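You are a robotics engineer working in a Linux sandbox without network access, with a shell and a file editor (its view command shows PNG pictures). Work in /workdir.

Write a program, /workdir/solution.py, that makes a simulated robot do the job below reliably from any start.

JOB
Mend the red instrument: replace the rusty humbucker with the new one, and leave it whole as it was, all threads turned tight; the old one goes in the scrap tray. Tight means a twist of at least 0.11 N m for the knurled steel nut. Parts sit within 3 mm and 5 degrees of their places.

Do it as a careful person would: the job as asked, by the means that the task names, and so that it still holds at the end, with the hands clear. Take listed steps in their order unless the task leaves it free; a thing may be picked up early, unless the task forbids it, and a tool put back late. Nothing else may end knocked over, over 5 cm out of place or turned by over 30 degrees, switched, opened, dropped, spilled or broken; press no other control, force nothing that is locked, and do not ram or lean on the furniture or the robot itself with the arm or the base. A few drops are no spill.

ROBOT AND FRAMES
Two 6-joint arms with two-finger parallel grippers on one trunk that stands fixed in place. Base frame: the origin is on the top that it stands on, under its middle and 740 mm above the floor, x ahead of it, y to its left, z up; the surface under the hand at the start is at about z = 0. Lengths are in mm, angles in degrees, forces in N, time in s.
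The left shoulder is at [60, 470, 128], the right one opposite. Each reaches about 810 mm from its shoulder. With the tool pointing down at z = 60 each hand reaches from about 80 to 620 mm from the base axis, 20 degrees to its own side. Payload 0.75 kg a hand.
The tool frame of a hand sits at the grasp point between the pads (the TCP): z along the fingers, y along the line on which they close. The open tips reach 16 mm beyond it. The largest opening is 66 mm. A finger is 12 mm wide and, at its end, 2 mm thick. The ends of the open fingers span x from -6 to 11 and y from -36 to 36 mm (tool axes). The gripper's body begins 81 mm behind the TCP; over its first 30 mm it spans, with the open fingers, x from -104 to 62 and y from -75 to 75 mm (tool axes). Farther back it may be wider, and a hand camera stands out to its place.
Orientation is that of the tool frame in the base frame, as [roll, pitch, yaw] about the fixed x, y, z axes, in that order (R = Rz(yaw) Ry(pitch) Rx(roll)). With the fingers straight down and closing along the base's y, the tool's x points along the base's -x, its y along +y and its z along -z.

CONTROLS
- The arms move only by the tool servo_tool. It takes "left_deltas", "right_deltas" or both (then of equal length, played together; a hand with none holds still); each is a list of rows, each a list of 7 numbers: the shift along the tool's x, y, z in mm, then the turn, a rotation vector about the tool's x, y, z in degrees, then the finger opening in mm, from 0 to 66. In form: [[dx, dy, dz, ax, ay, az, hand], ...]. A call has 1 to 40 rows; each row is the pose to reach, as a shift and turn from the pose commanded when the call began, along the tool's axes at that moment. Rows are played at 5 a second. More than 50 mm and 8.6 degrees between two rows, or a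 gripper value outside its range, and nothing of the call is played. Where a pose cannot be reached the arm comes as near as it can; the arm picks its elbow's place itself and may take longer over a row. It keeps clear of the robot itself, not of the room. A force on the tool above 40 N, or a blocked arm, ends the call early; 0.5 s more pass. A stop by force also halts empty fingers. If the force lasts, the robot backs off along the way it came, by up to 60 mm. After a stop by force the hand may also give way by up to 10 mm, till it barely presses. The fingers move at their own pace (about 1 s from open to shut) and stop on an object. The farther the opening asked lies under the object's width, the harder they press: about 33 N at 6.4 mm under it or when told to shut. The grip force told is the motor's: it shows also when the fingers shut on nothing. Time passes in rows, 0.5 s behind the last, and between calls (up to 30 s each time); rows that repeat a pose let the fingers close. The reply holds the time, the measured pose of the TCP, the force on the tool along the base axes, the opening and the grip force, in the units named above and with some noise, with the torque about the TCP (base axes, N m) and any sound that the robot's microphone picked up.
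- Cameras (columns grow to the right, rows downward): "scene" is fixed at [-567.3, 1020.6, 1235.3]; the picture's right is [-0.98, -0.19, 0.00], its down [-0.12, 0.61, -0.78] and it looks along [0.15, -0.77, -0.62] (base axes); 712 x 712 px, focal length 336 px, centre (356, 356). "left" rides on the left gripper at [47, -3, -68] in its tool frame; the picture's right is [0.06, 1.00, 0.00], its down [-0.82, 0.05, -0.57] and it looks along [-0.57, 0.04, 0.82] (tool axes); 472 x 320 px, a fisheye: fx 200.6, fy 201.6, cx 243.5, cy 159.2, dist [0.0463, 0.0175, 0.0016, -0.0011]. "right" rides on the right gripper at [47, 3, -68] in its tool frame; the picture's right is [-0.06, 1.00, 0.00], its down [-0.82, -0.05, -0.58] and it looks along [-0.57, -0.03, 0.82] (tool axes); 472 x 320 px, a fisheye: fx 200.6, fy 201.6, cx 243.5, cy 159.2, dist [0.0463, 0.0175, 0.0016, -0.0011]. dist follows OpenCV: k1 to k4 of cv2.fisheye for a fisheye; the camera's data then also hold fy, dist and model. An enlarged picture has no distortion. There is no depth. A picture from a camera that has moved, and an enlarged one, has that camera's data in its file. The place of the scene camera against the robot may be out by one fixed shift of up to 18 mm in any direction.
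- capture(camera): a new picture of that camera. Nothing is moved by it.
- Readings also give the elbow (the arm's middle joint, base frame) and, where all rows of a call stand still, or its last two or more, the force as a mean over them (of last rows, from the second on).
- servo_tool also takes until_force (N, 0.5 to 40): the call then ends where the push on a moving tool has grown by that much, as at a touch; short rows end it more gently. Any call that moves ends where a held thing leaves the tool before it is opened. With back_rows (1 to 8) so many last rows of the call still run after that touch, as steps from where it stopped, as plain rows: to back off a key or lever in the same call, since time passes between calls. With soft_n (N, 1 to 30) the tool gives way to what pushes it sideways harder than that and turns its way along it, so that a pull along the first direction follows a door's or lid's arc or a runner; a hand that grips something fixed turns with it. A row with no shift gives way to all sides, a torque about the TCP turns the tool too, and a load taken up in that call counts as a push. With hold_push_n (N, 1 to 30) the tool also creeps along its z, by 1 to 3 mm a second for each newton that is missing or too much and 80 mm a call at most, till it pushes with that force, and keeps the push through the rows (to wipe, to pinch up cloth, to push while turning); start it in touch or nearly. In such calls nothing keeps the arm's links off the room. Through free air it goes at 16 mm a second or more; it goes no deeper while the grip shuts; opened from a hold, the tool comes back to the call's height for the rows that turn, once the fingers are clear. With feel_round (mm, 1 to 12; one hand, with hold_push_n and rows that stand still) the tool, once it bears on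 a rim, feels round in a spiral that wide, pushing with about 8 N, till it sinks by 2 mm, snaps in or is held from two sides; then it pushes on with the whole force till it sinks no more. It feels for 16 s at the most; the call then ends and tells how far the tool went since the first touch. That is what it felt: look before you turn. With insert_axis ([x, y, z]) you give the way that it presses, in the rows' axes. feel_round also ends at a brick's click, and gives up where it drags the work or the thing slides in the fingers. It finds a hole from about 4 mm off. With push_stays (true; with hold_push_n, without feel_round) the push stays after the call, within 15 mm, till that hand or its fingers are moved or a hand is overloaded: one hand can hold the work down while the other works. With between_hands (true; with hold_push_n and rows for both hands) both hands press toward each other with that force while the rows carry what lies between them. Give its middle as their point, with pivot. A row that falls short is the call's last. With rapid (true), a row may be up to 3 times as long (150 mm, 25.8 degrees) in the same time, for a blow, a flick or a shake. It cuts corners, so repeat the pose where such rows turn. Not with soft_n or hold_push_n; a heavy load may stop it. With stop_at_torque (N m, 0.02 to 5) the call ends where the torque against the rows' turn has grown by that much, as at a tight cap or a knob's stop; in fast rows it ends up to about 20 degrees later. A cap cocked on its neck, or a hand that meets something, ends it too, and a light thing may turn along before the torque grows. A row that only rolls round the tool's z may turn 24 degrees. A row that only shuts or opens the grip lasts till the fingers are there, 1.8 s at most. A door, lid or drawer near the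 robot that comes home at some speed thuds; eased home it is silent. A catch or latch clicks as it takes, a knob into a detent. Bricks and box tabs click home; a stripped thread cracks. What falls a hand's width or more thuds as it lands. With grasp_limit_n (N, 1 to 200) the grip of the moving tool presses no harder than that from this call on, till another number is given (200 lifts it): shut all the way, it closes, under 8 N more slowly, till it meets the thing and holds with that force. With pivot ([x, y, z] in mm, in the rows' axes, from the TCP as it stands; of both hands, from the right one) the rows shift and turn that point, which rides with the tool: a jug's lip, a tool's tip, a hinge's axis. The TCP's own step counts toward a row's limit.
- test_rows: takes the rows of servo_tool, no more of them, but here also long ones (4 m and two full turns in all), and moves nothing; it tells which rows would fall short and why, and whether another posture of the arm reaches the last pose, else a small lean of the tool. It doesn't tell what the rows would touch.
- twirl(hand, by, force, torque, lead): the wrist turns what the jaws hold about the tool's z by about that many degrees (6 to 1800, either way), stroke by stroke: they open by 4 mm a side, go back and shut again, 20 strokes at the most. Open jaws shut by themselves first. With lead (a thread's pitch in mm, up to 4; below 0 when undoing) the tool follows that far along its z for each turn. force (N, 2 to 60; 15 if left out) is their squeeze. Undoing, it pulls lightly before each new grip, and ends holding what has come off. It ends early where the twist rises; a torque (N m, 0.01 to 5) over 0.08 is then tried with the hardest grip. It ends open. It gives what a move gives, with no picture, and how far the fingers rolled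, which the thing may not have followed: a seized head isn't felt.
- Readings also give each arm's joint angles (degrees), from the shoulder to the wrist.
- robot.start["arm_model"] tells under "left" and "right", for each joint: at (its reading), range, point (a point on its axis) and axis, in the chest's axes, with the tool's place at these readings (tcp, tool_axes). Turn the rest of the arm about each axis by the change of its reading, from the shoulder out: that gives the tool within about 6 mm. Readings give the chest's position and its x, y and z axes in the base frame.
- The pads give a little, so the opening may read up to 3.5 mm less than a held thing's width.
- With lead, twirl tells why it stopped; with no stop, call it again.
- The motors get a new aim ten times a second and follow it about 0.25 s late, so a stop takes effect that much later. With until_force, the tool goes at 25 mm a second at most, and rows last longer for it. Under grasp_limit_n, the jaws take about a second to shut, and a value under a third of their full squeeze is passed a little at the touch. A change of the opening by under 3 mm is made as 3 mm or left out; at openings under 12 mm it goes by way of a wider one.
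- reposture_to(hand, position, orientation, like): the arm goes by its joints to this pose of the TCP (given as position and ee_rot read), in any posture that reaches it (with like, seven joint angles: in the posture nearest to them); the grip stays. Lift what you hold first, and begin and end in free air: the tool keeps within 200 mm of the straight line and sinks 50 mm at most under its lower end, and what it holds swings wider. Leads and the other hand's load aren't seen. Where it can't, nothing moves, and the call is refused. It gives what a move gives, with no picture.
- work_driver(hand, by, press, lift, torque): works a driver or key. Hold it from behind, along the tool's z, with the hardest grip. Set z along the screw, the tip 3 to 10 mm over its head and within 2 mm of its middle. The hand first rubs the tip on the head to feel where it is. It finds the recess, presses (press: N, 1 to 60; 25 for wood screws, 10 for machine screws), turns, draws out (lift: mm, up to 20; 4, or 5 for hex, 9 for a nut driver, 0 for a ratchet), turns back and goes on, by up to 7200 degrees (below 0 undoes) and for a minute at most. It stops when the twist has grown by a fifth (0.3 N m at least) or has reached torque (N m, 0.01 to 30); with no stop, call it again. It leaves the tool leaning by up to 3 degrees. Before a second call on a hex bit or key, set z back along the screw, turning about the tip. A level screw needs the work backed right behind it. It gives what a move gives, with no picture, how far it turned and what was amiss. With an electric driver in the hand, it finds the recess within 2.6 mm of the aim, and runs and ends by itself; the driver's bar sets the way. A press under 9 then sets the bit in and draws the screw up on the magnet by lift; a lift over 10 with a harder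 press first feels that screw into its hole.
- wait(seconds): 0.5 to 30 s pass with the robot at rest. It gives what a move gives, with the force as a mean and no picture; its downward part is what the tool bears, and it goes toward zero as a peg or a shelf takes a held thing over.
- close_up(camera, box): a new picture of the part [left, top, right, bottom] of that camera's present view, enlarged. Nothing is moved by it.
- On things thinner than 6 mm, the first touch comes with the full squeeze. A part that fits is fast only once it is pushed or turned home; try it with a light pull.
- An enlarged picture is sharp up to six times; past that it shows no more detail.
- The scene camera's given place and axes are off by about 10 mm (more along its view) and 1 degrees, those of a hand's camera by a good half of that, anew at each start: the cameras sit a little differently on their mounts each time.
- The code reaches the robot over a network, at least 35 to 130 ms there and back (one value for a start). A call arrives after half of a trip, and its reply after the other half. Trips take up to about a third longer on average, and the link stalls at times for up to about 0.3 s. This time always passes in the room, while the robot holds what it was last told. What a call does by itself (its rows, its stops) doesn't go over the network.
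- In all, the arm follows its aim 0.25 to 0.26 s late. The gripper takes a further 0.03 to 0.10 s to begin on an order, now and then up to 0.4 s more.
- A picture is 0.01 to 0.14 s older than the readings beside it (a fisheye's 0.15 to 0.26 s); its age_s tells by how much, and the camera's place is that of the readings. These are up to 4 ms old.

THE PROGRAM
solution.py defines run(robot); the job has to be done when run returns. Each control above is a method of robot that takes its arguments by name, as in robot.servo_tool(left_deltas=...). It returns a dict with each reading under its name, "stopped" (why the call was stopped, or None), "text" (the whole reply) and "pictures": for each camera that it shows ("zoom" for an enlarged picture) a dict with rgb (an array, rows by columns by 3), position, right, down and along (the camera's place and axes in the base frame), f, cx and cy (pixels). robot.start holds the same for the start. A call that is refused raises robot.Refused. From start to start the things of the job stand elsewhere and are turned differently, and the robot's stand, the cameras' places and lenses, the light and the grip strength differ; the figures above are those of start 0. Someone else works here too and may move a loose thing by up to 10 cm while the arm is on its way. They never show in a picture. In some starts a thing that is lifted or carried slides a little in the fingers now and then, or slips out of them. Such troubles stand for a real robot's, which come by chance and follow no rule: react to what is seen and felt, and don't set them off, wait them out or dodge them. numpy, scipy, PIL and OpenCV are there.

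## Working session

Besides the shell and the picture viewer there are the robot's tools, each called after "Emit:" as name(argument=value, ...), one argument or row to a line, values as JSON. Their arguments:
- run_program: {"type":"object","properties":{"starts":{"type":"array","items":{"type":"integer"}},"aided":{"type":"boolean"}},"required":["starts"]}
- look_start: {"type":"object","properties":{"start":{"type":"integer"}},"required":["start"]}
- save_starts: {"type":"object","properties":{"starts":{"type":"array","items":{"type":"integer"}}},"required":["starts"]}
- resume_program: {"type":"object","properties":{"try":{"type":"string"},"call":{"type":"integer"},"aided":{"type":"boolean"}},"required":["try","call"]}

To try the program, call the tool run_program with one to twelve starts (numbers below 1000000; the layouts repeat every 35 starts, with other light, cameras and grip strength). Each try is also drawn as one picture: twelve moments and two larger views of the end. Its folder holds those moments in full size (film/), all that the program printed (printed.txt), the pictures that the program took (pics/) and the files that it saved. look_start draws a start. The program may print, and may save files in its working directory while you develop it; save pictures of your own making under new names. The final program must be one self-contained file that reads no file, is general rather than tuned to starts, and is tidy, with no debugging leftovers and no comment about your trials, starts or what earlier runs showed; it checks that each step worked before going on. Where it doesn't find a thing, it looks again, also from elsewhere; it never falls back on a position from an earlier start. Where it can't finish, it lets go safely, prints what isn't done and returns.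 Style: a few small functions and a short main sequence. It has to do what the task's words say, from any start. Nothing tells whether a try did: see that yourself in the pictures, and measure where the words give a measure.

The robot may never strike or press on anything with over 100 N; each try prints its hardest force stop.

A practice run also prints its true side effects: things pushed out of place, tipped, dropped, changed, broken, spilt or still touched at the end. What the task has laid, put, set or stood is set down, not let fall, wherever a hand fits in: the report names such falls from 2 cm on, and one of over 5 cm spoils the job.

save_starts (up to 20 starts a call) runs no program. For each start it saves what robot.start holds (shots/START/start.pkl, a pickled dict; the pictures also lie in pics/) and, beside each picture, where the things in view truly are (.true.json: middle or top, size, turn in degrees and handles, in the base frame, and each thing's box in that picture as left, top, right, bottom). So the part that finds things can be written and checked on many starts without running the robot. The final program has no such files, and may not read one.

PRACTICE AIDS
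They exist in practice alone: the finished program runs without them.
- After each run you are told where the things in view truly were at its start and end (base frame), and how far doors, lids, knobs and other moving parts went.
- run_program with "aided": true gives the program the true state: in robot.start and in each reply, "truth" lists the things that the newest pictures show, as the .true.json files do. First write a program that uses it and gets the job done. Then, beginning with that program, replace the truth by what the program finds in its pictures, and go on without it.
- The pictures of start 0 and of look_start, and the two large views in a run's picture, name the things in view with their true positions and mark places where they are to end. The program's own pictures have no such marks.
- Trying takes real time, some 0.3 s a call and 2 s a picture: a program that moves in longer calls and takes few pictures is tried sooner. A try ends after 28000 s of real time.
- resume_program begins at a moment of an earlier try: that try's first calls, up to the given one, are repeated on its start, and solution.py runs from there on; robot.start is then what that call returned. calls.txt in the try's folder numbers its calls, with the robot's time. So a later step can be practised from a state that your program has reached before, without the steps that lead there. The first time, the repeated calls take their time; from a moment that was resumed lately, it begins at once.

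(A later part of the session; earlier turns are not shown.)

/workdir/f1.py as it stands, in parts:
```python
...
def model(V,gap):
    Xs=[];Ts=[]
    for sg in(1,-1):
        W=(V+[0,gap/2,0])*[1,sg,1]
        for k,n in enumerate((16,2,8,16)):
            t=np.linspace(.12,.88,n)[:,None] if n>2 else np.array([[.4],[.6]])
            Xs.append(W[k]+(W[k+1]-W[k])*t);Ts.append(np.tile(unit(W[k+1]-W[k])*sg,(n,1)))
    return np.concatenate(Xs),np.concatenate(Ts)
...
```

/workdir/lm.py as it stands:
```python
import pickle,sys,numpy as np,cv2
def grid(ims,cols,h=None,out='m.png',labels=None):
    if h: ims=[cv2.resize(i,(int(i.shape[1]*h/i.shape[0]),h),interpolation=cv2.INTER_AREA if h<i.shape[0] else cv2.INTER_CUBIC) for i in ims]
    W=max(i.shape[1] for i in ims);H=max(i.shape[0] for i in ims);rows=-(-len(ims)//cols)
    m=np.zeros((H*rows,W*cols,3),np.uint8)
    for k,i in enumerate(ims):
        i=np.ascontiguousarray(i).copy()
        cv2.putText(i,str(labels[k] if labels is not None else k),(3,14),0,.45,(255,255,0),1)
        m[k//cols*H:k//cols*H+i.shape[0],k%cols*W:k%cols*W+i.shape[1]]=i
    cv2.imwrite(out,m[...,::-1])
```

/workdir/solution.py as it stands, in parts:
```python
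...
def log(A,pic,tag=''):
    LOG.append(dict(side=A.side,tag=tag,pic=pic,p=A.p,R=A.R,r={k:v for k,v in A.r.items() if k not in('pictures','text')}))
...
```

View /workdir/m.png

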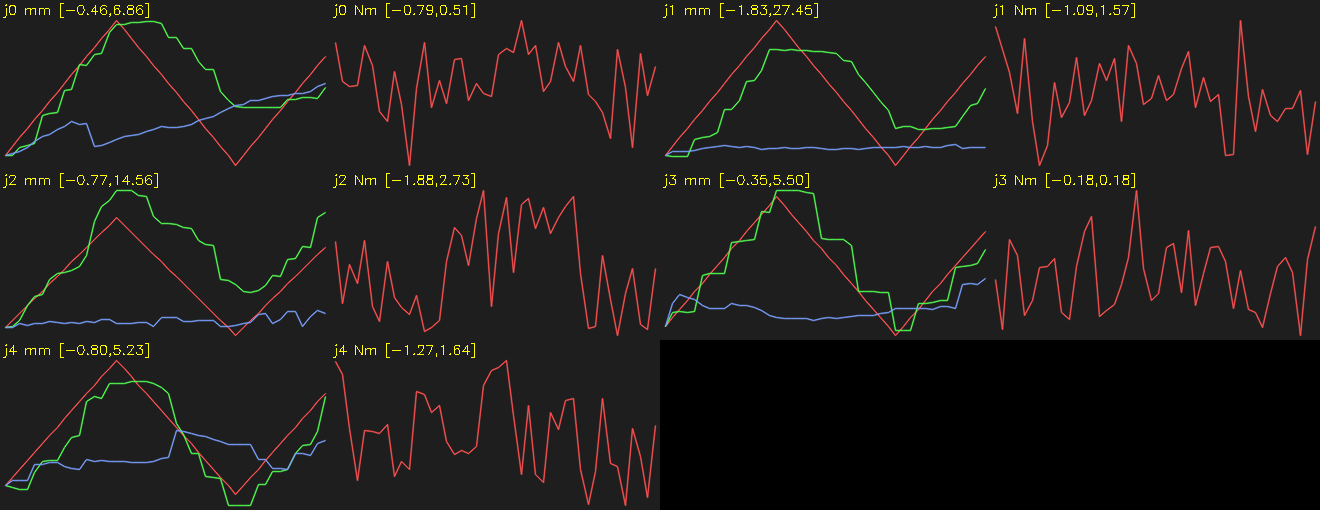

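```bash
cd /workdir
python3 - <<'E'
import pickle,numpy as np,cv2
P,_=pickle.load(open('/workdir/ba3.pkl','rb'))
Q=cv2.approxPolyDP((P-[366,-13]).astype(np.float32),0.12,True)[:,0]
print(len(Q));print([tuple(round(float(v),2) for v in q) for q in Q])
E
```

```text
60
[(92.47, -24.3), (93.43, -20.49), (93.03, -8.72), (90.6, 12.72), (88.74, 22.36), (88.1, 24.22), (87.08, 25.9), (85.83, 27.43), (84.14, 28.46), (78.86, 31.05), (75.14, 32.3), (65.72, 35.05), (54.19, 37.39), (44.4, 38.02), (22.82, 38.3), (-14.47, 38.37), (-35.97, 40.27), (-37.91, 40.64), (-44.76, 44.51), (-45.87, 46.15), (-52.93, 60.17), (-61.22, 86.36), (-67.12, 100.92), (-68.35, 102.46), (-69.78, 103.82), (-71.43, 104.86), (-73.32, 105.35), (-75.29, 105.25), (-81.17, 105.49), (-85.07, 105.07), (-96.65, 102.98), (-100.44, 101.96), (-107.84, 99.32), (-109.41, 98.12), (-111.98, 95.15), (-113.48, 91.52), (-117.38, 80.42), (-122.93, 59.56), (-126.38, 44.25), (-127.44, 34.5), (-127.47, 14.88), (-126.69, -14.54), (-125.68, -30.21), (-124.72, -34.02), (-123.98, -35.85), (-119.47, -39.67), (-113.97, -41.79), (-110.24, -43.02), (-100.57, -44.66), (-88.8, -45.15), (-49.56, -45.47), (15.19, -45.52), (54.43, -44.92), (66.15, -43.72), (68.03, -43.15), (77.03, -39.22), (78.68, -38.16), (86.17, -31.81), (87.58, -30.44), (91.44, -25.99)]
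```

```bash
cd /workdir; cat > dev/a_geo.py <<'E'
"""Replace the rusty humbucker of the red guitar body with the new one.

The arms' readings are off by millimetres and degrees, so every fine step is
aimed by fitting known outlines (fingers, plate, body, parts) to hand-camera
pictures. Poses are 4x4 matrices; lengths are mm and angles degrees.
"""
import cv2
import numpy as np
from numpy.linalg import inv, norm
from scipy.ndimage import gaussian_filter1d
from scipy.spatial.transform import Rotation


class Failed(Exception):
    """A step that could not be completed."""


# ---------------------------------------------------------------- geometry

def pose(R=np.eye(3), p=(0, 0, 0)):
    M = np.eye(4)
    M[:3, :3], M[:3, 3] = R, p
    return M


def shift(x=0.0, y=0.0, z=0.0):
    return pose(p=(x, y, z))


def spin(x=0.0, y=0.0, z=0.0):
    return pose(Rotation.from_rotvec((x, y, z), degrees=True).as_matrix())


def rotvec(M):
    return Rotation.from_matrix(M[:3, :3]).as_rotvec(degrees=True)


def apply(M, X):
    return np.asarray(X, float) @ M[:3, :3].T + M[:3, 3]


def unit(v):
    return v / (norm(v, axis=-1, keepdims=True) + 1e-12)


def nudge(x, pivot):
    """The motion that turns by x[3:] about pivot and then shifts by x[:3]."""
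    return shift(*(pivot + x[:3])) @ spin(*x[3:]) @ shift(*-pivot)


def offset(A, B):
    """Shift and turn, along the common frame's axes, that lead from pose A to pose B."""
    return np.r_[B[:3, 3] - A[:3, 3], rotvec(B @ inv(A))]


def moved(A, x):
    return nudge(np.asarray(x, float), A[:3, 3]) @ A


def heading(M):
    return np.degrees(np.arctan2(M[1, 1], M[0, 1])) - 90


def wrap(angle, period=360):
    return (angle + period / 2) % period - period / 2


def ramp(v, zero, one):
    return np.clip((v - zero) / (one - zero), 0, 1)


def down(point, yaw=0.0):
    """Tool pose with the fingers straight down; at yaw 0 the camera looks along +x."""
    return shift(*point) @ spin(z=yaw) @ spin(y=180)


# ---------------------------------------------------------------- fitting outlines to pictures

def camera_pose(pic):
    axes = np.c_[pic["right"], pic["down"], pic["along"]]
    return pose(Rotation.from_matrix(axes).as_matrix(), pic["position"])


def pixels(lens, v):
    """Where points, given in the camera's frame, lie in its picture."""
    if "dist" not in lens:
        return v[..., :2] / np.maximum(v[..., 2:], 1) * lens["f"] + (lens["cx"], lens["cy"])
    angle = np.arctan2(norm(v[..., :2], axis=-1), v[..., 2])[..., None]
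    bent = angle * np.polyval([*lens["dist"][::-1], 1], angle ** 2)
    return unit(v[..., :2]) * bent * (lens["f"], lens["fy"]) + (lens["cx"], lens["cy"])


class View:
    """A picture with the pose of its camera and a mask of what the hand hides."""

    def __init__(self, pic, camera):
        self.lens, self.camera = pic, camera
        self.rgb = pic["rgb"].astype(np.float32)
        self.hidden = np.zeros(self.rgb.shape[:2], np.uint8)

    def project(self, X):
        return pixels(self.lens, apply(inv(self.camera), X))

    def hide(self, X, margin=4):
        hull = cv2.convexHull(self.project(X).clip(-9999, 9999).astype(np.int32))
        cv2.fillConvexPoly(self.hidden, hull, 1)
        cv2.polylines(self.hidden, [hull], True, 1, 2 * margin)

    def shows(self, X):
        uv = self.project(X)
        inside = ((uv > 3) & (uv < np.array(self.hidden.shape[::-1]) - 4)).all(-1)
        inside &= apply(inv(self.camera), X)[..., 2] > 20
        u, v = np.moveaxis(np.where(inside[..., None], uv, 0).astype(int), -1, 0)
        return inside & (self.hidden[v, u] == 0)

    def colours(self, X):
        """Colours at a 2-D array of points; black where they are not shown."""
        rgb = cv2.remap(self.rgb, self.project(X).astype(np.float32), None, cv2.INTER_LINEAR)
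        return rgb * self.shows(X)[..., None]


def colour_steps(rgb, uv, normal, reach, tone):
    """Offsets and weights of the four likeliest edges along each normal."""
    step = 0.5 if reach < 10 else 1.0
    s = np.arange(-reach - 4, reach + 4.01, step)
    line = (uv[:, None] + normal[:, None] * s[:, None]).astype(np.float32)
    side = (normal[:, None, ::-1] * (1, -1)).astype(np.float32)
    profile = sum(cv2.remap(rgb, line + k * side, None, cv2.INTER_LINEAR, borderMode=cv2.BORDER_REPLICATE)
                  for k in (-1, 0, 1)) / 3
    slope = norm(gaussian_filter1d(profile, 0.8 / step, axis=1, order=1), axis=2) / step
    m = int(3 / step)
    a, b, c = slope[:, m - 1:-m - 1], slope[:, m:-m], slope[:, m + 1:1 - m]
    weight = ((b > a) & (b >= c)) * ramp(b, 2, 8) * tone(profile[:, :-2 * m], profile[:, 2 * m:])
    place = s[m:-m] + step * np.clip(0.5 * (a - c) / np.minimum(a - 2 * b + c, -1e-6), -0.5, 0.5)
    best = np.argsort(-weight * (1 + b / 200), 1)[:, :4]
    return np.take_along_axis(place, best, 1), np.take_along_axis(weight, best, 1)


def measure(views, model, M, pivot, reach):
    """Edges near the model's outline, and how they move with the model's pose."""
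    found = [(np.zeros((0, 6)), np.zeros((0, 4)), np.zeros((0, 4)))]
    for view in views:
        for X, along, tone in model(apply(inv(M), view.camera[:3, 3]), view):
            X, along = apply(M, X), along @ M[:3, :3].T
            shown = view.shows(X)
            if not shown.any():
                continue
            X, along = X[shown], along[shown]
            v, uv = apply(inv(view.camera), X), view.project(X)
            normal = unit(view.project(X + 0.05 * along) - uv)[:, ::-1] * (-1, 1)
            g = np.c_[normal, -(normal * v[:, :2]).sum(1) / v[:, 2]] * view.lens["f"] / v[:, 2:]
            g = g @ view.camera[:3, :3].T
            found.append((np.c_[g, np.radians(np.cross(X - pivot, g))],
                          *colour_steps(view.rgb, uv, normal, reach, tone)))
    return [np.concatenate(part) for part in zip(*found)]


def fit(views, model, M, pivot, sigma, reach):
    """Adjust the model's pose M until its outline lies on the pictures' edges.

    model(eye, view) lists edges as (points, directions, tone), with the inside
    on their left; sigma is the doubt about M (shift, turn about pivot) and reach
    the first search range in pixels. Returns the pose and the share of the
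    visible outline that was matched.
    """
    pivot, total = np.asarray(pivot, float), np.zeros(6)
    prior = np.diag(1 / np.square(sigma))
    rng = np.random.default_rng(0)
    for reach in [r for r in (80, 50, 25, 12, 5) if r <= reach] + [2]:
        J, place, weight = measure(views, model, nudge(total, pivot) @ M, pivot + total[:3], reach)
        if len(J) < 20:
            return M, 0.0
        spread = inv(prior + J.T @ J / len(J) / (reach / 4) ** 2)
        x = rng.multivariate_normal(np.zeros(6), spread, 40 if reach > 2 else 1)
        x[0] = 0
        for width in np.geomspace(reach / 4, max(reach / 10, 0.4), 10):
            miss = place - (x @ J.T)[..., None]
            share = weight * np.exp(-0.5 * (miss / width) ** 2)
            support = share.sum(2) + 0.05
            share /= support[..., None] * (3 * width) ** 2
            pull = (share * miss).sum(2) @ J - (total + x) @ prior
            x += np.linalg.solve((J.T * share.sum(2)[:, None]) @ J + prior, pull[..., None])[..., 0]
        best = np.argmax(np.log(support).sum(1) / 9 - 0.5 * ((total + x) ** 2 @ prior).sum(1))
        total += x[best]
    return nudge(total, pivot) @ M, ((abs(miss[best]) < 1.2) & (weight > 0.2)).any(1).mean()


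def polyline(P, spacing, closed=True, trim=0.0):
    """Sample points and directions along a line through the points P."""
    P = np.asarray(P, float)
    X, along = [], []
    for a, b in zip(P, np.roll(P, -1, 0) if closed else P[1:]):
        d, length = unit(b - a), norm(b - a) - 2 * trim
        n = max(round(length / spacing), 1)
        X += [a + d * (trim + length * (k + 0.5) / n) for k in range(n)]
        along += [d] * n
    return np.array(X), np.array(along)


def at_height(P, z):
    return np.c_[P, np.full(len(P), z)]


def circle(centre, radius, n=36):
    a = np.linspace(0, 2 * np.pi, n, endpoint=False)
    return centre + radius * np.c_[np.cos(a), np.sin(a), 0 * a], np.c_[-np.sin(a), np.cos(a), 0 * a]


# Tones: how well the colours inside and outside of an edge suit it.

def dark_tone(a, b):
    return ramp(a.max(-1), 95, 65) * ramp(b.max(-1) - a.max(-1), 8, 30)


def creamy(c):
    r, g, b = np.moveaxis(c + 1, -1, 0)
    return ramp(g / r, 0.8, 0.88) * ramp(g, 60, 90) * ramp(g / b, 0.9, 0.96)


def reddish(c):
    return ramp(c[..., 0] / (c[..., 1:].max(-1) + 8), 1.25, 1.7)


def cream_tone(a, b):
    return creamy(a) * (0.3 + 0.7 * ramp(a[..., 1] - b[..., 1], 10, 40))

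E
cat > dev/b_hand.py <<'E'

# ---------------------------------------------------------------- the hands

TIP = 16.0                                          # fingertips beyond the TCP
FINGER = np.array([[11.74, 10.53, -4], [7.7, 1.47, 16.6], [7.84, -0.06, 16],
                   [-1.97, -0.12, 15.9], [-9.25, 1.9, -4]])   # as the hand's camera sees it
PLAY = np.array([0.18, 0.7, 0.4, 0.17, 0.25, 0.2])  # how far friction holds each joint back
JOINTS = [0, 1, 3, 4, 5, 6]


def finger_lines(gap):
    line = FINGER + (0, gap / 2, 0)
    return line, (line * (1, -1, 1))[::-1]


def fingers_model(eye, view):
    return [(*polyline(line, 0.8, closed=False, trim=0.6), dark_tone) for line in finger_lines(view.gap)]


class Hand:
    """One arm. Its pose is the reading, corrected by what its camera saw last."""

    def __init__(self, robot, side):
        self.robot, self.side = robot, side
        start = robot.start
        arm = start["arm_model"][side]
        chest = pose(np.array(start["chest axes"]).T, start["chest position"])
        self.rest = np.array(arm["at"])[JOINTS]
        self.limits = np.array(arm["range"])[JOINTS]
        self.pivots = apply(chest, arm["point"])[JOINTS]
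        self.axes = unit(np.array(arm["axis"])[JOINTS]) @ chest[:3, :3].T
        self.tool = chest @ pose(Rotation.from_matrix(np.array(arm["tool_axes"]).T).as_matrix(), arm["tcp"])
        self.note(start)
        self.lens = start["pictures"][side]
        self.mount = inv(self.read) @ camera_pose(self.lens)   # the camera as the robot reports it
        self.eye = self.mount                                  # the camera as it really sits
        self.error = np.zeros(6)                               # true pose minus reading
        self.doubt = 1.0                                       # 0 just after a fix, 1 with none
        self.lag = np.zeros(6)                                 # commanded minus measured joints
        self.opening = 66.0

    def note(self, reply):
        get = lambda name: reply[f"{self.side}_{name}"]
        self.reply = reply
        self.read = pose(Rotation.from_euler("xyz", get("ee_rot"), degrees=True).as_matrix(), get("position"))
        self.joints = np.array(get("joint angles"))[JOINTS]
        self.gap = get("finger_gap")

    @property
    def pose(self):
        return moved(self.read, self.error)

    def reading_for(self, goal):
        return pose(spin(*-self.error[3:])[:3, :3] @ goal[:3, :3], goal[:3, 3] - self.error[:3])

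    def forward(self, q):
        """Tool pose and Jacobian at the joint angles q."""
        M, axes, pivots = np.eye(4), [], []
        for axis, pivot, angle in zip(self.axes, self.pivots, q - self.rest):
            axes.append(M[:3, :3] @ axis)
            pivots.append(apply(M, pivot))
            M = M @ nudge(np.r_[0, 0, 0, axis * angle], pivot)
        M = M @ self.tool
        return M, np.r_[np.radians(np.cross(axes, M[:3, 3] - pivots)).T, np.transpose(axes)]

    def solve(self, read, q=None):
        """Joint angles that give this reading, or None where it is out of reach."""
        q = np.array(self.joints if q is None else q, float)
        for _ in range(40):
            M, J = self.forward(q)
            step = np.linalg.lstsq(J, offset(M, read), rcond=1e-6)[0]
            q += step / max(1, abs(step).max() / 12)
            if abs(step).max() < 1e-3:
                return q if ((q > self.limits[:, 0] + 1) & (q < self.limits[:, 1] - 1)).all() else None
        return None

    def call(self, name, **options):
        """Run a control that leaves the commanded pose near the measured one."""
        before = self.read
        self.note(getattr(self.robot, name)(**options))
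        self.travelled(before)
        self.lag = np.zeros(6)
        return self.reply

    def travelled(self, before):
        way = offset(before, self.read)
        self.doubt = min(1.0, self.doubt + norm(way[:3]) / 300 + norm(way[3:]) / 900)

    def rows(self, rows, **options):
        return self.call("servo_tool", **{f"{self.side}_deltas": np.array(rows, float).tolist()}, **options)

    def move(self, goal, opening=None, pace=30.0, free=True):
        """One straight move, with each joint's friction allowed for."""
        self.opening = self.opening if opening is None else opening
        before, target = self.read, self.reading_for(goal)
        way = offset(before, target)
        q0 = self.solve(before)
        q1 = self.solve(target)
        near = self.solve(moved(target, -way * min(1, 5 / (norm(way) + 1e-9))), q1)
        if q0 is None or q1 is None or near is None:
            raise Failed(f"the {self.side} hand cannot reach {goal[:3, 3].round()}")
        lag = np.where(abs(q1 - near) > 0.06, PLAY * np.sign(q1 - near), self.lag.clip(-PLAY, PLAY))
        begin, end = self.forward(q0 + self.lag)[0], self.forward(q1 + lag)[0]
        lead = offset(target, end) if norm(way[:3]) < 60 else np.zeros(6)
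        first = moved(before, lead) if norm(way[:3]) < 60 else begin
        way = offset(first, end)
        n = min(int(np.ceil(max(norm(way[:3]) / pace, norm(way[3:]) / 7, 1))), 39)
        steps = [inv(begin) @ moved(first, way * min(k / n, 1)) for k in range(1, n + 2)]
        self.rows([[*M[:3, 3], *rotvec(M), self.opening] for M in steps])
        reached = self.solve(self.read)
        if reached is not None and not self.reply["stopped"]:
            self.lag = q1 + lag - reached
            if free:
                self.lag = self.lag.clip(-1.6 * PLAY, 1.6 * PLAY)
        return offset(self.pose, goal)

    def reach(self, goal, opening=None, pace=30.0, within=(0.5, 1.2), tries=8):
        """Move, and correct until the fingertips lie within (sideways, height) of the goal."""
        for _ in range(tries):
            self.move(goal, opening, pace)
            miss = apply(goal, (0, 0, TIP)) - apply(self.pose, (0, 0, TIP))
            if norm(miss[:2]) < within[0] and abs(miss[2]) < within[1]:
                return True
        return False

    def grip(self, opening, **options):
        self.opening, lag = opening, self.lag
        self.rows([[0] * 6 + [opening]] * 2, **options)
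        self.lag = lag
        return self.gap

    def look(self, points=None, margin=12):
        """A sharp picture of these points, or the whole fisheye picture."""
        if points is None:
            pic = self.robot.capture(camera=self.side)["pictures"][self.side]
        else:
            uv = pixels(self.lens, apply(inv(self.pose @ self.eye), points))
            size = np.array(self.lens["rgb"].shape[1::-1])
            middle = np.array([self.lens["cx"], self.lens["cy"]])
            low = np.clip(uv.min(0) - margin, np.maximum(middle - (135, 160), 0), size - 40)
            high = np.clip(uv.max(0) + margin, low + 30, np.minimum(middle + (135, 110), size))
            pic = self.robot.close_up(camera=self.side, box=[int(v) for v in (*low, *high)])["pictures"]["zoom"]
        view = View(pic, self.pose @ self.eye)
        view.gap = self.gap
        for line in finger_lines(self.gap):
            roots = line[[0, -1]] + 2.2 * (line[[0, -1]] - line[[1, -2]])
            view.hide(apply(self.pose, np.r_[line, roots]))
        return view

    def calibrate(self):
        """Find how the camera really sits, from the fingers at two openings."""
        views = []
        for opening in (24.0, 66.0):
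            self.grip(opening)
            views.append(self.look(apply(self.pose, np.concatenate(finger_lines(self.gap))), 30))
            views[-1].camera = self.mount
            views[-1].hidden[:] = 0
        M, share = fit(views, fingers_model, np.eye(4), self.mount[:3, 3], (6, 5, 6, 0.5, 0.5, 0.5), 80)
        self.eye = inv(M) @ self.mount
        return share > 0.6

    def fix(self, model, M, points):
        """Correct the hand's pose by a picture of a model that is known to stand at M."""
        view = self.look(apply(M, points))
        sigma = np.r_[[1 + 9 * self.doubt] * 3, [0.4 + 4 * self.doubt] * 3]
        seen, share = fit([view], model, M, self.pose[:3, 3], sigma, 12 + 60 * self.doubt)
        if share > 0.6:
            self.error = offset(self.read, M @ inv(seen) @ self.pose)
            self.doubt = 0.0
        return share > 0.6

E
cat > dev/c_model.py <<'E'

# ---------------------------------------------------------------- the instrument
# Its frame has the origin on the bench under the humbucker, x toward the thumb
# rest and y toward the neck pocket.

PLATE_TOP = 52.0
PLATE = at_height([
    (92.47, -24.3), (93.43, -20.49), (93.03, -8.72), (90.6, 12.72), (88.74, 22.36), (88.1, 24.22), (87.08, 25.9), (85.83, 27.43), (84.14, 28.46), (78.86, 31.05), (75.14, 32.3), (65.72, 35.05), (54.19, 37.39), (44.4, 38.02), (22.82, 38.3), (-14.47, 38.37), (-35.97, 40.27), (-37.91, 40.64), (-44.76, 44.51), (-45.87, 46.15), (-52.93, 60.17), (-61.22, 86.36), (-67.12, 100.92), (-68.35, 102.46), (-69.78, 103.82), (-71.43, 104.86), (-73.32, 105.35), (-75.29, 105.25), (-81.17, 105.49), (-85.07, 105.07), (-96.65, 102.98), (-100.44, 101.96), (-107.84, 99.32), (-109.41, 98.12), (-111.98, 95.15), (-113.48, 91.52), (-117.38, 80.42), (-122.93, 59.56), (-126.38, 44.25), (-127.44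, 34.5), (-127.47, 14.88), (-126.69, -14.54), (-125.68, -30.21), (-124.72, -34.02), (-123.98, -35.85), (-119.47, -39.67), (-113.97, -41.79), (-110.24, -43.02), (-100.57, -44.66), (-88.8, -45.15), (-49.56, -45.47), (15.19, -45.52), (54.43, -44.92), (66.15, -43.72), (68.03, -43.15), (77.03, -39.22), (78.68, -38.16), (86.17, -31.81), (87.58, -30.44), (91.44, -25.99)], PLATE_TOP)
POSTS = np.array([(-89.0, 78.0), (-96.0, 28.0), (-100.0, -20.0)])
PLATE_EDGES = (*polyline(PLATE, 2.0), cream_tone)


def plate_model(eye, view):
    return [PLATE_EDGES]

E
cat > dev/z_debug.py <<'E'

# ---------------------------------------------------------------- DEV ONLY
import pickle
np.set_printoptions(precision=2, suppress=True, linewidth=200)
LOG = []
_fit, _move, _look = fit, Hand.move, Hand.look
def fit(views, model, M, pivot, sigma, reach):
    out = _fit(views, model, M, pivot, sigma, reach)
    d = out[0] @ inv(M); pv = np.asarray(pivot, float)
    print(f'   fit {getattr(model, "__name__", "?")} #{[getattr(v, "id", -1) for v in views]} share {out[1]:.2f} d', apply(d, pv) - pv, rotvec(d))
    for v in views:
        if hasattr(v, 'id'):
            LOG[v.id]['fits'].append(dict(name=getattr(model, '__name__', '?'), M0=M, M=out[0], share=out[1], camera=v.camera, pivot=pv, sigma=sigma, reach=reach, hidden=np.packbits(v.hidden),
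                                          edges=[apply(out[0], e[0]) for e in model(apply(inv(out[0]), v.camera[:3, 3]), v)]))
    return out
def move(self, goal, *a, **k):
    out = _move(self, goal, *a, **k)
    print(f'  {self.side[0]} move {goal[:3, 3].round(1)} miss {out[:3].round(1)} {out[3:].round(1)} F {self.reply[self.side + "_ft_force"]} gap {self.gap} t {self.reply["time_s"]}', self.reply['stopped'] or '')
    return out
def look(self, *a, **k):
    v = _look(self, *a, **k); v.id = len(LOG)
    LOG.append(dict(side=self.side, pic=v.lens, camera=v.camera, read=self.read, pose=self.pose, eye=self.eye, gap=self.gap, fits=[], tag=TAG[0], truth=self.reply.get('truth')))
    return v
Hand.move, Hand.look = move, look
TAG = ['']
def tag(t): TAG[0] = t; print('==', t)
def extra(reply):
    return ' | '.join(l for l in reply['text'].split('\n') if not l.startswith(('left_', 'right_', 'chest', 'time_s', 'left joints', 'right joints')))
_run = run
def run(robot):
    try:
        _run(robot)
    finally:
        for l in LOG:
            l['pic'] = dict(l['pic']); l['pic']['rgb'] = cv2.imencode('.png', l['pic']['rgb'])[1]
        pickle.dump(LOG, open('log.pkl', 'wb'))
E
cat > dev/t1.py <<'E'
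def run(robot):
    L, R = Hand(robot, 'left'), Hand(robot, 'right')
    G = shift(366, -13, 0)
    R.move(down((300, -300, 250)))
    L.move(down((230, 150, 200)))
    print(L.calibrate(), offset(L.mount, L.eye))
    L.move(down((335, 10, 165)))
    L.fix(plate_model, G, PLATE)
    for k, post in enumerate(POSTS[:2]):
        tag(f'knob{k}')
        at = lambda z: G @ down((*post, z + TIP))
        L.move(at(100), 36); L.fix(plate_model, G, PLATE)
        L.reach(at(86)); L.fix(plate_model, G, PLATE)
        L.reach(at(66), pace=6); L.fix(plate_model, G, PLATE)
        L.look(apply(G, [(*post, 70)]), 45)
        print('gap', L.grip(0)); L.fix(plate_model, G, PLATE)
        L.look(apply(G, [(*post, 70)]), 45)
        for z in (70, 74, 78, 82, 86, 100):
            L.move(at(z), pace=4, free=False); print(extra(L.reply))
        L.look(apply(L.pose, [(0, 0, 10)]), 45)
        L.look(apply(G, [(*post, 65)]), 35)
        spot = lambda z: down((190, 130 + 45 * k, z + TIP))
        L.move(spot(100)); L.reach(spot(20)); L.look()
        for z in (12, 8, 5, 3, 1, -1):
            L.move(spot(z), pace=4, free=False)
        L.look(apply(L.pose, [(0, 0, 10)]), 45)
        L.grip(36); L.move(spot(30)); L.look(apply(spot(0), [(0, 0, 10)]), 45); L.move(spot(100))
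    post = POSTS[0]
    tag('nut')
    at = lambda z: G @ down((*post, z + TIP))
    L.move(at(100), 30); L.fix(plate_model, G, PLATE)
    L.reach(at(75)); L.fix(plate_model, G, PLATE)
    L.look(apply(G, [(*post, 62)]), 40)
    L.reach(at(62), pace=6); L.fix(plate_model, G, PLATE)
    L.reach(at(54), pace=4); L.fix(plate_model, G, PLATE)
    L.look(apply(G, [(*post, 62)]), 40)
    for i in range(3):
        r = L.call('twirl', hand='left', by=-720, force=30, lead=-1.0); print(extra(r), L.gap, L.pose[:3, 3], heading(L.pose))
        L.look(apply(G, [(*post, 62)]), 40)
        if L.gap < 19: break
E
cat > build.sh <<'E'
#!/bin/bash
cd /workdir; cat dev/a_geo.py dev/b_hand.py dev/c_model.py "$@" > solution.py; python3 -m py_compile solution.py
E
chmod +x build.sh; ./build.sh dev/t1.py dev/z_debug.py
cat > sh.py <<'E'
"""show logged views: sh.py RUN id id ... [-c cols] [-H h]"""
import sys,pickle,cv2,numpy as np,argparse
from lm import grid
exec(open('/workdir/dev/a_geo.py').read())
def load(run):
    L=pickle.load(open(f'/workdir/runs/{run}/log.pkl','rb'))
    for l in L:l['pic']['rgb']=cv2.imdecode(l['pic']['rgb'],1)
    return L
def overlay(l,fits=True):
    im=l['pic']['rgb'].copy()
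    for f,col in zip(l['fits'] if fits else [],[(0,255,0),(255,0,255),(0,255,255),(255,128,0)]*5):
        v=View(l['pic'],f['camera'])
        for X in f['edges']:
            for a in v.project(X)[v.shows(X)]: cv2.circle(im,tuple((a*16).round().astype(int)),12,col,-1,cv2.LINE_AA,4)
    return im
if __name__=='__main__':
    p=argparse.ArgumentParser();p.add_argument('run');p.add_argument('ids',nargs='*',type=int);p.add_argument('-c',type=int,default=4);p.add_argument('-H',type=int,default=330);p.add_argument('-n',action='store_true');a=p.parse_args()
    L=load(a.run);ids=a.ids or range(len(L))
    grid([overlay(L[i],not a.n) for i in ids],a.c,a.H,labels=[f'{i} {L[i]["tag"]}' for i in ids])
E
```

```text
(no output)
```

Emit:
run_program(
  starts=[3],
)

```text
start 3: the program ran to its end; ended at 264 s after 137 calls; force stops 0; side effects: none; picture: runs/012_start3/film.png
truly, at the start (base frame, mm): new humbucker middle [237.0, -276.0, 14.0], turned 84.0 degrees; scratch plate middle [349.0, 17.0, 58.0], turned -90.0 degrees; knurled steel nut middle [277.0, 65.0, 56.0], turned -90.0 degrees; knurled steel nut middle [270.0, 15.0, 56.0], turned -90.0 degrees; knurled steel nut middle [266.0, -33.0, 56.0], turned -90.0 degrees; dome knob middle [277.0, 65.0, 71.0], turned -90.0 degrees; dome knob middle [270.0, 15.0, 71.0], turned -90.0 degrees; rusty humbucker middle [366.0, -13.0, 50.0], turned -90.0 degrees; scrap tray top [375.0, -360.0, 4.0], turned -89.0 degrees; scrap tray middle [375.0, -360.0, 15.0], turned -89.0 degrees; leaflet middle [620.0, -174.0, 133.0], turned -87.0 degrees; bass tuner middle [202.0, 325.0, 28.0], turned -92.0 degrees
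truly, at the end (base frame, mm): new humbucker middle [237.0, -276.0, 14.0], turned 84.0 degrees; scratch plate middle [349.0, 17.0, 58.0], turned -90.0 degrees; knurled steel nut middle [277.0, 65.0, 58.0], turned 51.0 degrees; knurled steel nut middle [270.0, 15.0, 56.0], turned -90.0 degrees; knurled steel nut middle [266.0, -33.0, 56.0], turned -90.0 degrees; dome knob middle [190.0, 130.0, 9.0], turned -89.0 degrees; dome knob middle [189.0, 176.0, 9.0], turned -89.0 degrees; rusty humbucker middle [366.0, -13.0, 50.0], turned -90.0 degrees; scrap tray top [375.0, -360.0, 4.0], turned -89.0 degrees; scrap tray middle [375.0, -360.0, 15.0], turned -89.0 degrees; bass tuner middle [202.0, 325.0, 28.0], turned -92.0 degrees; leaflet middle [620.0, -174.0, 133.0], turned -87.0 degrees; bass tuner middle [204.0, 440.0, 28.0], turned -88.0 degrees; folded teal t-shirt middle [324.0, -648.0, 31.0], turned -89.0 degrees; folded teal t-shirt middle [327.0, -644.0, 10.0], turned -91.0 degrees
.1] F [-0.4, 0.2, 1.1] gap 29.9 t 102.1 
  l move [277.  65.  91.] miss [ 0.  -0.1 -2.1] [0.  0.2 0.1] F [0.2, -2.0, 2.3] gap 29.9 t 103.1 
  l move [277.  65.  91.] miss [ 0.  -0.3 -1.8] [-0.1  0.2  0.1] F [-0.5, -0.3, 0.9] gap 29.9 t 104.2 
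  l move [277.  65.  91.] miss [ 0.4 -0.3 -1.6] [ 0.1 -0.2 -0.2] F [0.7, -2.3, 1.3] gap 29.9 t 105.2 
  l move [277.  65.  91.] miss [-0.3 -0.5 -0.9] [ 0.2 -0.1 -0.2] F [-1.6, 2.3, -0.7] gap 29.9 t 106.2 
   fit plate_model #[26] share 1.00 d [-0.16  0.23  0.05] [-0.01 -0.02 -0.28]
  l move [277.  65.  78.] miss [-0.4  0.1 -4.2] [ 0.2  0.  -0.2] F [1.2, -1.5, 2.6] gap 29.9 t 107.8 
  l move [277.  65.  78.] miss [-0.2  0.9 -3.9] [0.3 0.1 0. ] F [0.9, -1.2, 2.5] gap 29.9 t 108.8 
  l move [277.  65.  78.] miss [ 0.9  1.1 -2.9] [0.2 0.2 0.2] F [1.1, -1.8, 0.8] gap 29.9 t 109.8 
  l move [277.  65.  78.] miss [-0.6  0.  -0.7] [ 0.4  0.3 -0.3] F [-0.7, 0.3, 0.9] gap 29.9 t 110.8 
  l move [277.  65.  78.] miss [-0.7 -0.1 -0.9] [ 0.3  0.3 -0.4] F [-3.7, 5.0, -1.3] gap 29.9 t 111.8 
  l move [277.  65.  78.] miss [ 0.6  0.1 -1.5] [ 0.3 -0.2  0.1] F [-1.7, 4.4, -0.9] gap 29.9 t 112.8 
  l move [277.  65.  78.] miss [ 0.3  0.2 -1.7] [0.2 0.  0.1] F [-0.5, 2.9, -1.3] gap 29.9 t 113.8 
  l move [277.  65.  78.] miss [ 0.7  0.5 -1.7] [0.2 0.  0.1] F [-0.1, 0.5, 1.5] gap 29.9 t 114.8 
   fit plate_model #[28] share 1.00 d [-0.03 -0.37 -0.46] [ 0.04  0.03 -0.17]
  l move [277.  65.  70.] miss [ 0.8 -0.1 -4.3] [ 0.4  0.2 -0.1] F [1.3, -0.5, 2.6] gap 29.9 t 116.4 
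  l move [277.  65.  70.] miss [-0.4 -0.7 -2.3] [ 0.2  0.1 -0.1] F [-3.2, 5.6, 0.7] gap 29.9 t 117.6 
  l move [277.  65.  70.] miss [ 0.4  0.2 -2.4] [0.1 0.3 0.2] F [-3.0, 5.0, 0.5] gap 29.9 t 118.6 
  l move [277.  65.  70.] miss [ 0.1  0.6 -2.4] [0.4 0.2 0.2] F [-1.6, 4.4, 0.3] gap 29.9 t 119.6 
  l move [277.  65.  70.] miss [-0.5 -0.5 -2. ] [-0.  -0.1 -0.2] F [-3.1, 6.3, -0.7] gap 29.9 t 120.6 
  l move [277.  65.  70.] miss [ 0.9  0.8 -1.7] [ 0.1 -0.   0.2] F [0.9, -2.2, 2.3] gap 29.9 t 121.6 
  l move [277.  65.  70.] miss [ 0.2  0.2 -1.2] [-0.   0.1  0. ] F [0.1, -0.1, 1.4] gap 29.9 t 122.6 
  l move [277.  65.  70.] miss [ 0.5  0.2 -0.5] [ 0.2 -0.2 -0.1] F [1.0, -2.6, 2.1] gap 29.9 t 123.6 
   fit plate_model #[29] share 1.00 d [-0.08  0.    0.27] [-0.01  0.13 -0.09]
fingers rolled: -510.0 | strokes: 8 26.9 [276.84  65.56  73.95] 87.59746847600334
fingers rolled: -361.0 | strokes: 3 | stopped: the grip shut on nothing 5.8 [276.34  59.56  79.05] -94.86075735498976
```

```bash
cd /workdir; head -48 runs/012_start3/printed.txt | cut -c1-130; python3 sh.py 012_start3 6 8 9 10 12 13 27 30 31 32 -c 5 -H 300
```

```text
  r move [ 300. -300.  250.] miss [-0.3  0.3 -0.5] [-0.2  0.3  0.1] F [4.2, 3.5, 3.5] gap 66.0 t 1.4 
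  l move [230. 150. 200.] miss [1.  0.6 0.3] [ 0.3  0.1 -0.2] F [3.3, -5.5, 2.1] gap 66.0 t 3.2 
   fit fingers_model #[0, 1] share 1.00 d [-1.9  -2.05 -4.69] [-0.07 -0.09  0.42]
True [ 1.93  2.03  4.69  0.07  0.09 -0.42]
  l move [335.  10. 165.] miss [-0.5  0.1  0.8] [-0.2 -0.2  0.1] F [-6.5, 10.3, -4.1] gap 66.0 t 8.7 
   fit plate_model #[2] share 0.98 d [ 1.86 -4.18 -0.38] [ 1.95 -3.8  -2.5 ]
== knob0
  l move [277.  65. 116.] miss [1.5 0.1 3.2] [-0.3 -0.1  0. ] F [4.6, -8.8, 0.0] gap 36.0 t 10.2 
   fit plate_model #[3] share 0.98 d [0.6  0.5  0.64] [-0.18  0.05 -1.54]
  l move [277.  65. 102.] miss [ 0.6 -1.   2.4] [-0.2 -0.3  0. ] F [0.3, 1.0, 1.0] gap 36.0 t 11.4 
  l move [277.  65. 102.] miss [-0.4 -1.6  1.3] [-0.4  0.  -0.1] F [1.6, -2.7, -2.2] gap 36.0 t 12.4 
  l move [277.  65. 102.] miss [-0.3 -0.8  0.1] [-0.2  0.1  0.2] F [-0.1, -0.2, -3.3] gap 36.0 t 13.4 
  l move [277.  65. 102.] miss [ 0.   0.  -0.1] [ 0.2 -0.2  0.1] F [0.0, 0.7, -2.3] gap 36.0 t 14.4 
   fit plate_model #[4] share 0.97 d [ 0.14 -0.08  0.11] [-0.06  0.01 -0.2 ]
  l move [277.  65.  82.] miss [-0.3  0.7  0.8] [ 0.1 -0.2  0. ] F [-0.1, -0.1, 2.8] gap 36.0 t 16.1 
  l move [277.  65.  82.] miss [-0.3  1.2  1.5] [0.  0.2 0.1] F [2.7, -5.2, -0.2] gap 36.0 t 17.1 
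  l move [277.  65.  82.] miss [0.5 0.3 1.3] [-0.2 -0.   0.1] F [1.5, -2.8, -1.3] gap 36.0 t 18.1 
  l move [277.  65.  82.] miss [0.5 0.2 1.2] [-0.2 -0.   0.1] F [1.2, -2.9, -1.3] gap 36.0 t 19.1 
  l move [277.  65.  82.] miss [0.5 0.1 1.1] [-0.2 -0.   0.1] F [0.9, -2.6, -0.2] gap 36.0 t 20.1 
  l move [277.  65.  82.] miss [0.4 0.1 1. ] [-0.2 -0.   0.1] F [1.4, -3.0, 0.3] gap 36.0 t 21.1 
   fit plate_model #[5] share 0.94 d [-0.11 -0.19 -0.36] [ 0.07  0.02 -0.25]
gap 20.1
   fit plate_model #[7] share 0.95 d [-0.29 -0.18 -0.12] [-0.   -0.02 -0.04]
  l move [277.  65.  86.] miss [-0.8 -0.4  0.4] [-0.1 -0.  -0.2] F [0.1, 1.1, -3.2] gap 20.1 t 24.2 
heard: pop
  l move [277.  65.  90.] miss [-0.6  0.2  0. ] [-0.4 -0.1  0.1] F [0.3, 0.6, -3.4] gap 20.1 t 25.4 

  l move [277.  65.  94.] miss [-0.5 -0.3  3.7] [-0.5 -0.2  0. ] F [3.5, -4.3, -2.7] gap 20.1 t 26.6 

  l move [277.  65.  98.] miss [0.9 0.4 2.6] [-0.8 -0.4  0.1] F [0.3, 0.4, -4.4] gap 20.1 t 27.8 

  l move [277.  65. 102.] miss [-0.1 -0.7  5.1] [-0.8 -0.4  0.1] F [1.2, -2.8, -3.5] gap 20.1 t 29.0 

  l move [277.  65. 116.] miss [-0.4 -0.3  2.1] [-0.7 -0.3  0. ] F [1.2, -1.4, -3.3] gap 20.1 t 30.8 

  l move [190. 130. 116.] miss [-1.9  1.1 -1.9] [ 0.1  0.1 -0.1] F [1.7, -6.7, 0.4] gap 20.1 t 32.6 
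  l move [190. 130.  36.] miss [ 1.3 -0.   0.5] [-0.2 -0.1 -0.3] F [0.7, -1.5, 2.2] gap 20.1 t 34.3 
  l move [190. 130.  36.] miss [ 0.2 -0.1  0.3] [-0.1  0.1  0.1] F [0.8, -4.3, -2.6] gap 20.1 t 35.3 
  l move [190. 130.  28.] miss [-0.1 -0.6  1.2] [-0.3 -0.2  0.1] F [1.1, -0.7, 2.2] gap 20.1 t 36.6 
  l move [190. 130.  24.] miss [-0.2  0.7  1.3] [-0.2 -0.1  0. ] F [0.3, -0.6, 1.9] gap 20.1 t 37.6 
  l move [190. 130.  21.] miss [-0.1  0.2 -0.4] [-0.2 -0.  -0.1] F [1.2, -1.6, 2.4] gap 20.1 t 38.6 
  l move [190. 130.  19.] miss [-0.2  0.2 -0.9] [0.  0.3 0.3] F [-0.3, 0.1, 9.1] gap 20.1 t 39.6 
  l move [190. 130.  17.] miss [-0.2  0.2 -2.8] [-0.   0.3  0.2] F [-0.9, 2.6, 11.9] gap 20.1 t 40.6 
  l move [190. 130.  15.] miss [-0.4  0.3 -4.6] [-0.   0.3  0.2] F [-1.7, 4.3, 18.7] gap 20.1 t 41.8 
  l move [190. 130.  46.] miss [-0.2  1.9 -3.6] [ 0.6  0.6 -0.6] F [0.3, 0.3, -4.0] gap 36.0 t 44.3 
  l move [190. 130. 116.] miss [ 1.1 -0.1 -2.6] [ 0.7  0.4 -0.3] F [-0.5, -0.3, -4.1] gap 36.0 t 45.9 
== knob1
  l move [270.  15. 116.] miss [ 0.8  0.5 -3.5] [ 0.4 -0.1  0.1] F [-3.3, 7.6, -2.6] gap 36.0 t 47.6 
```

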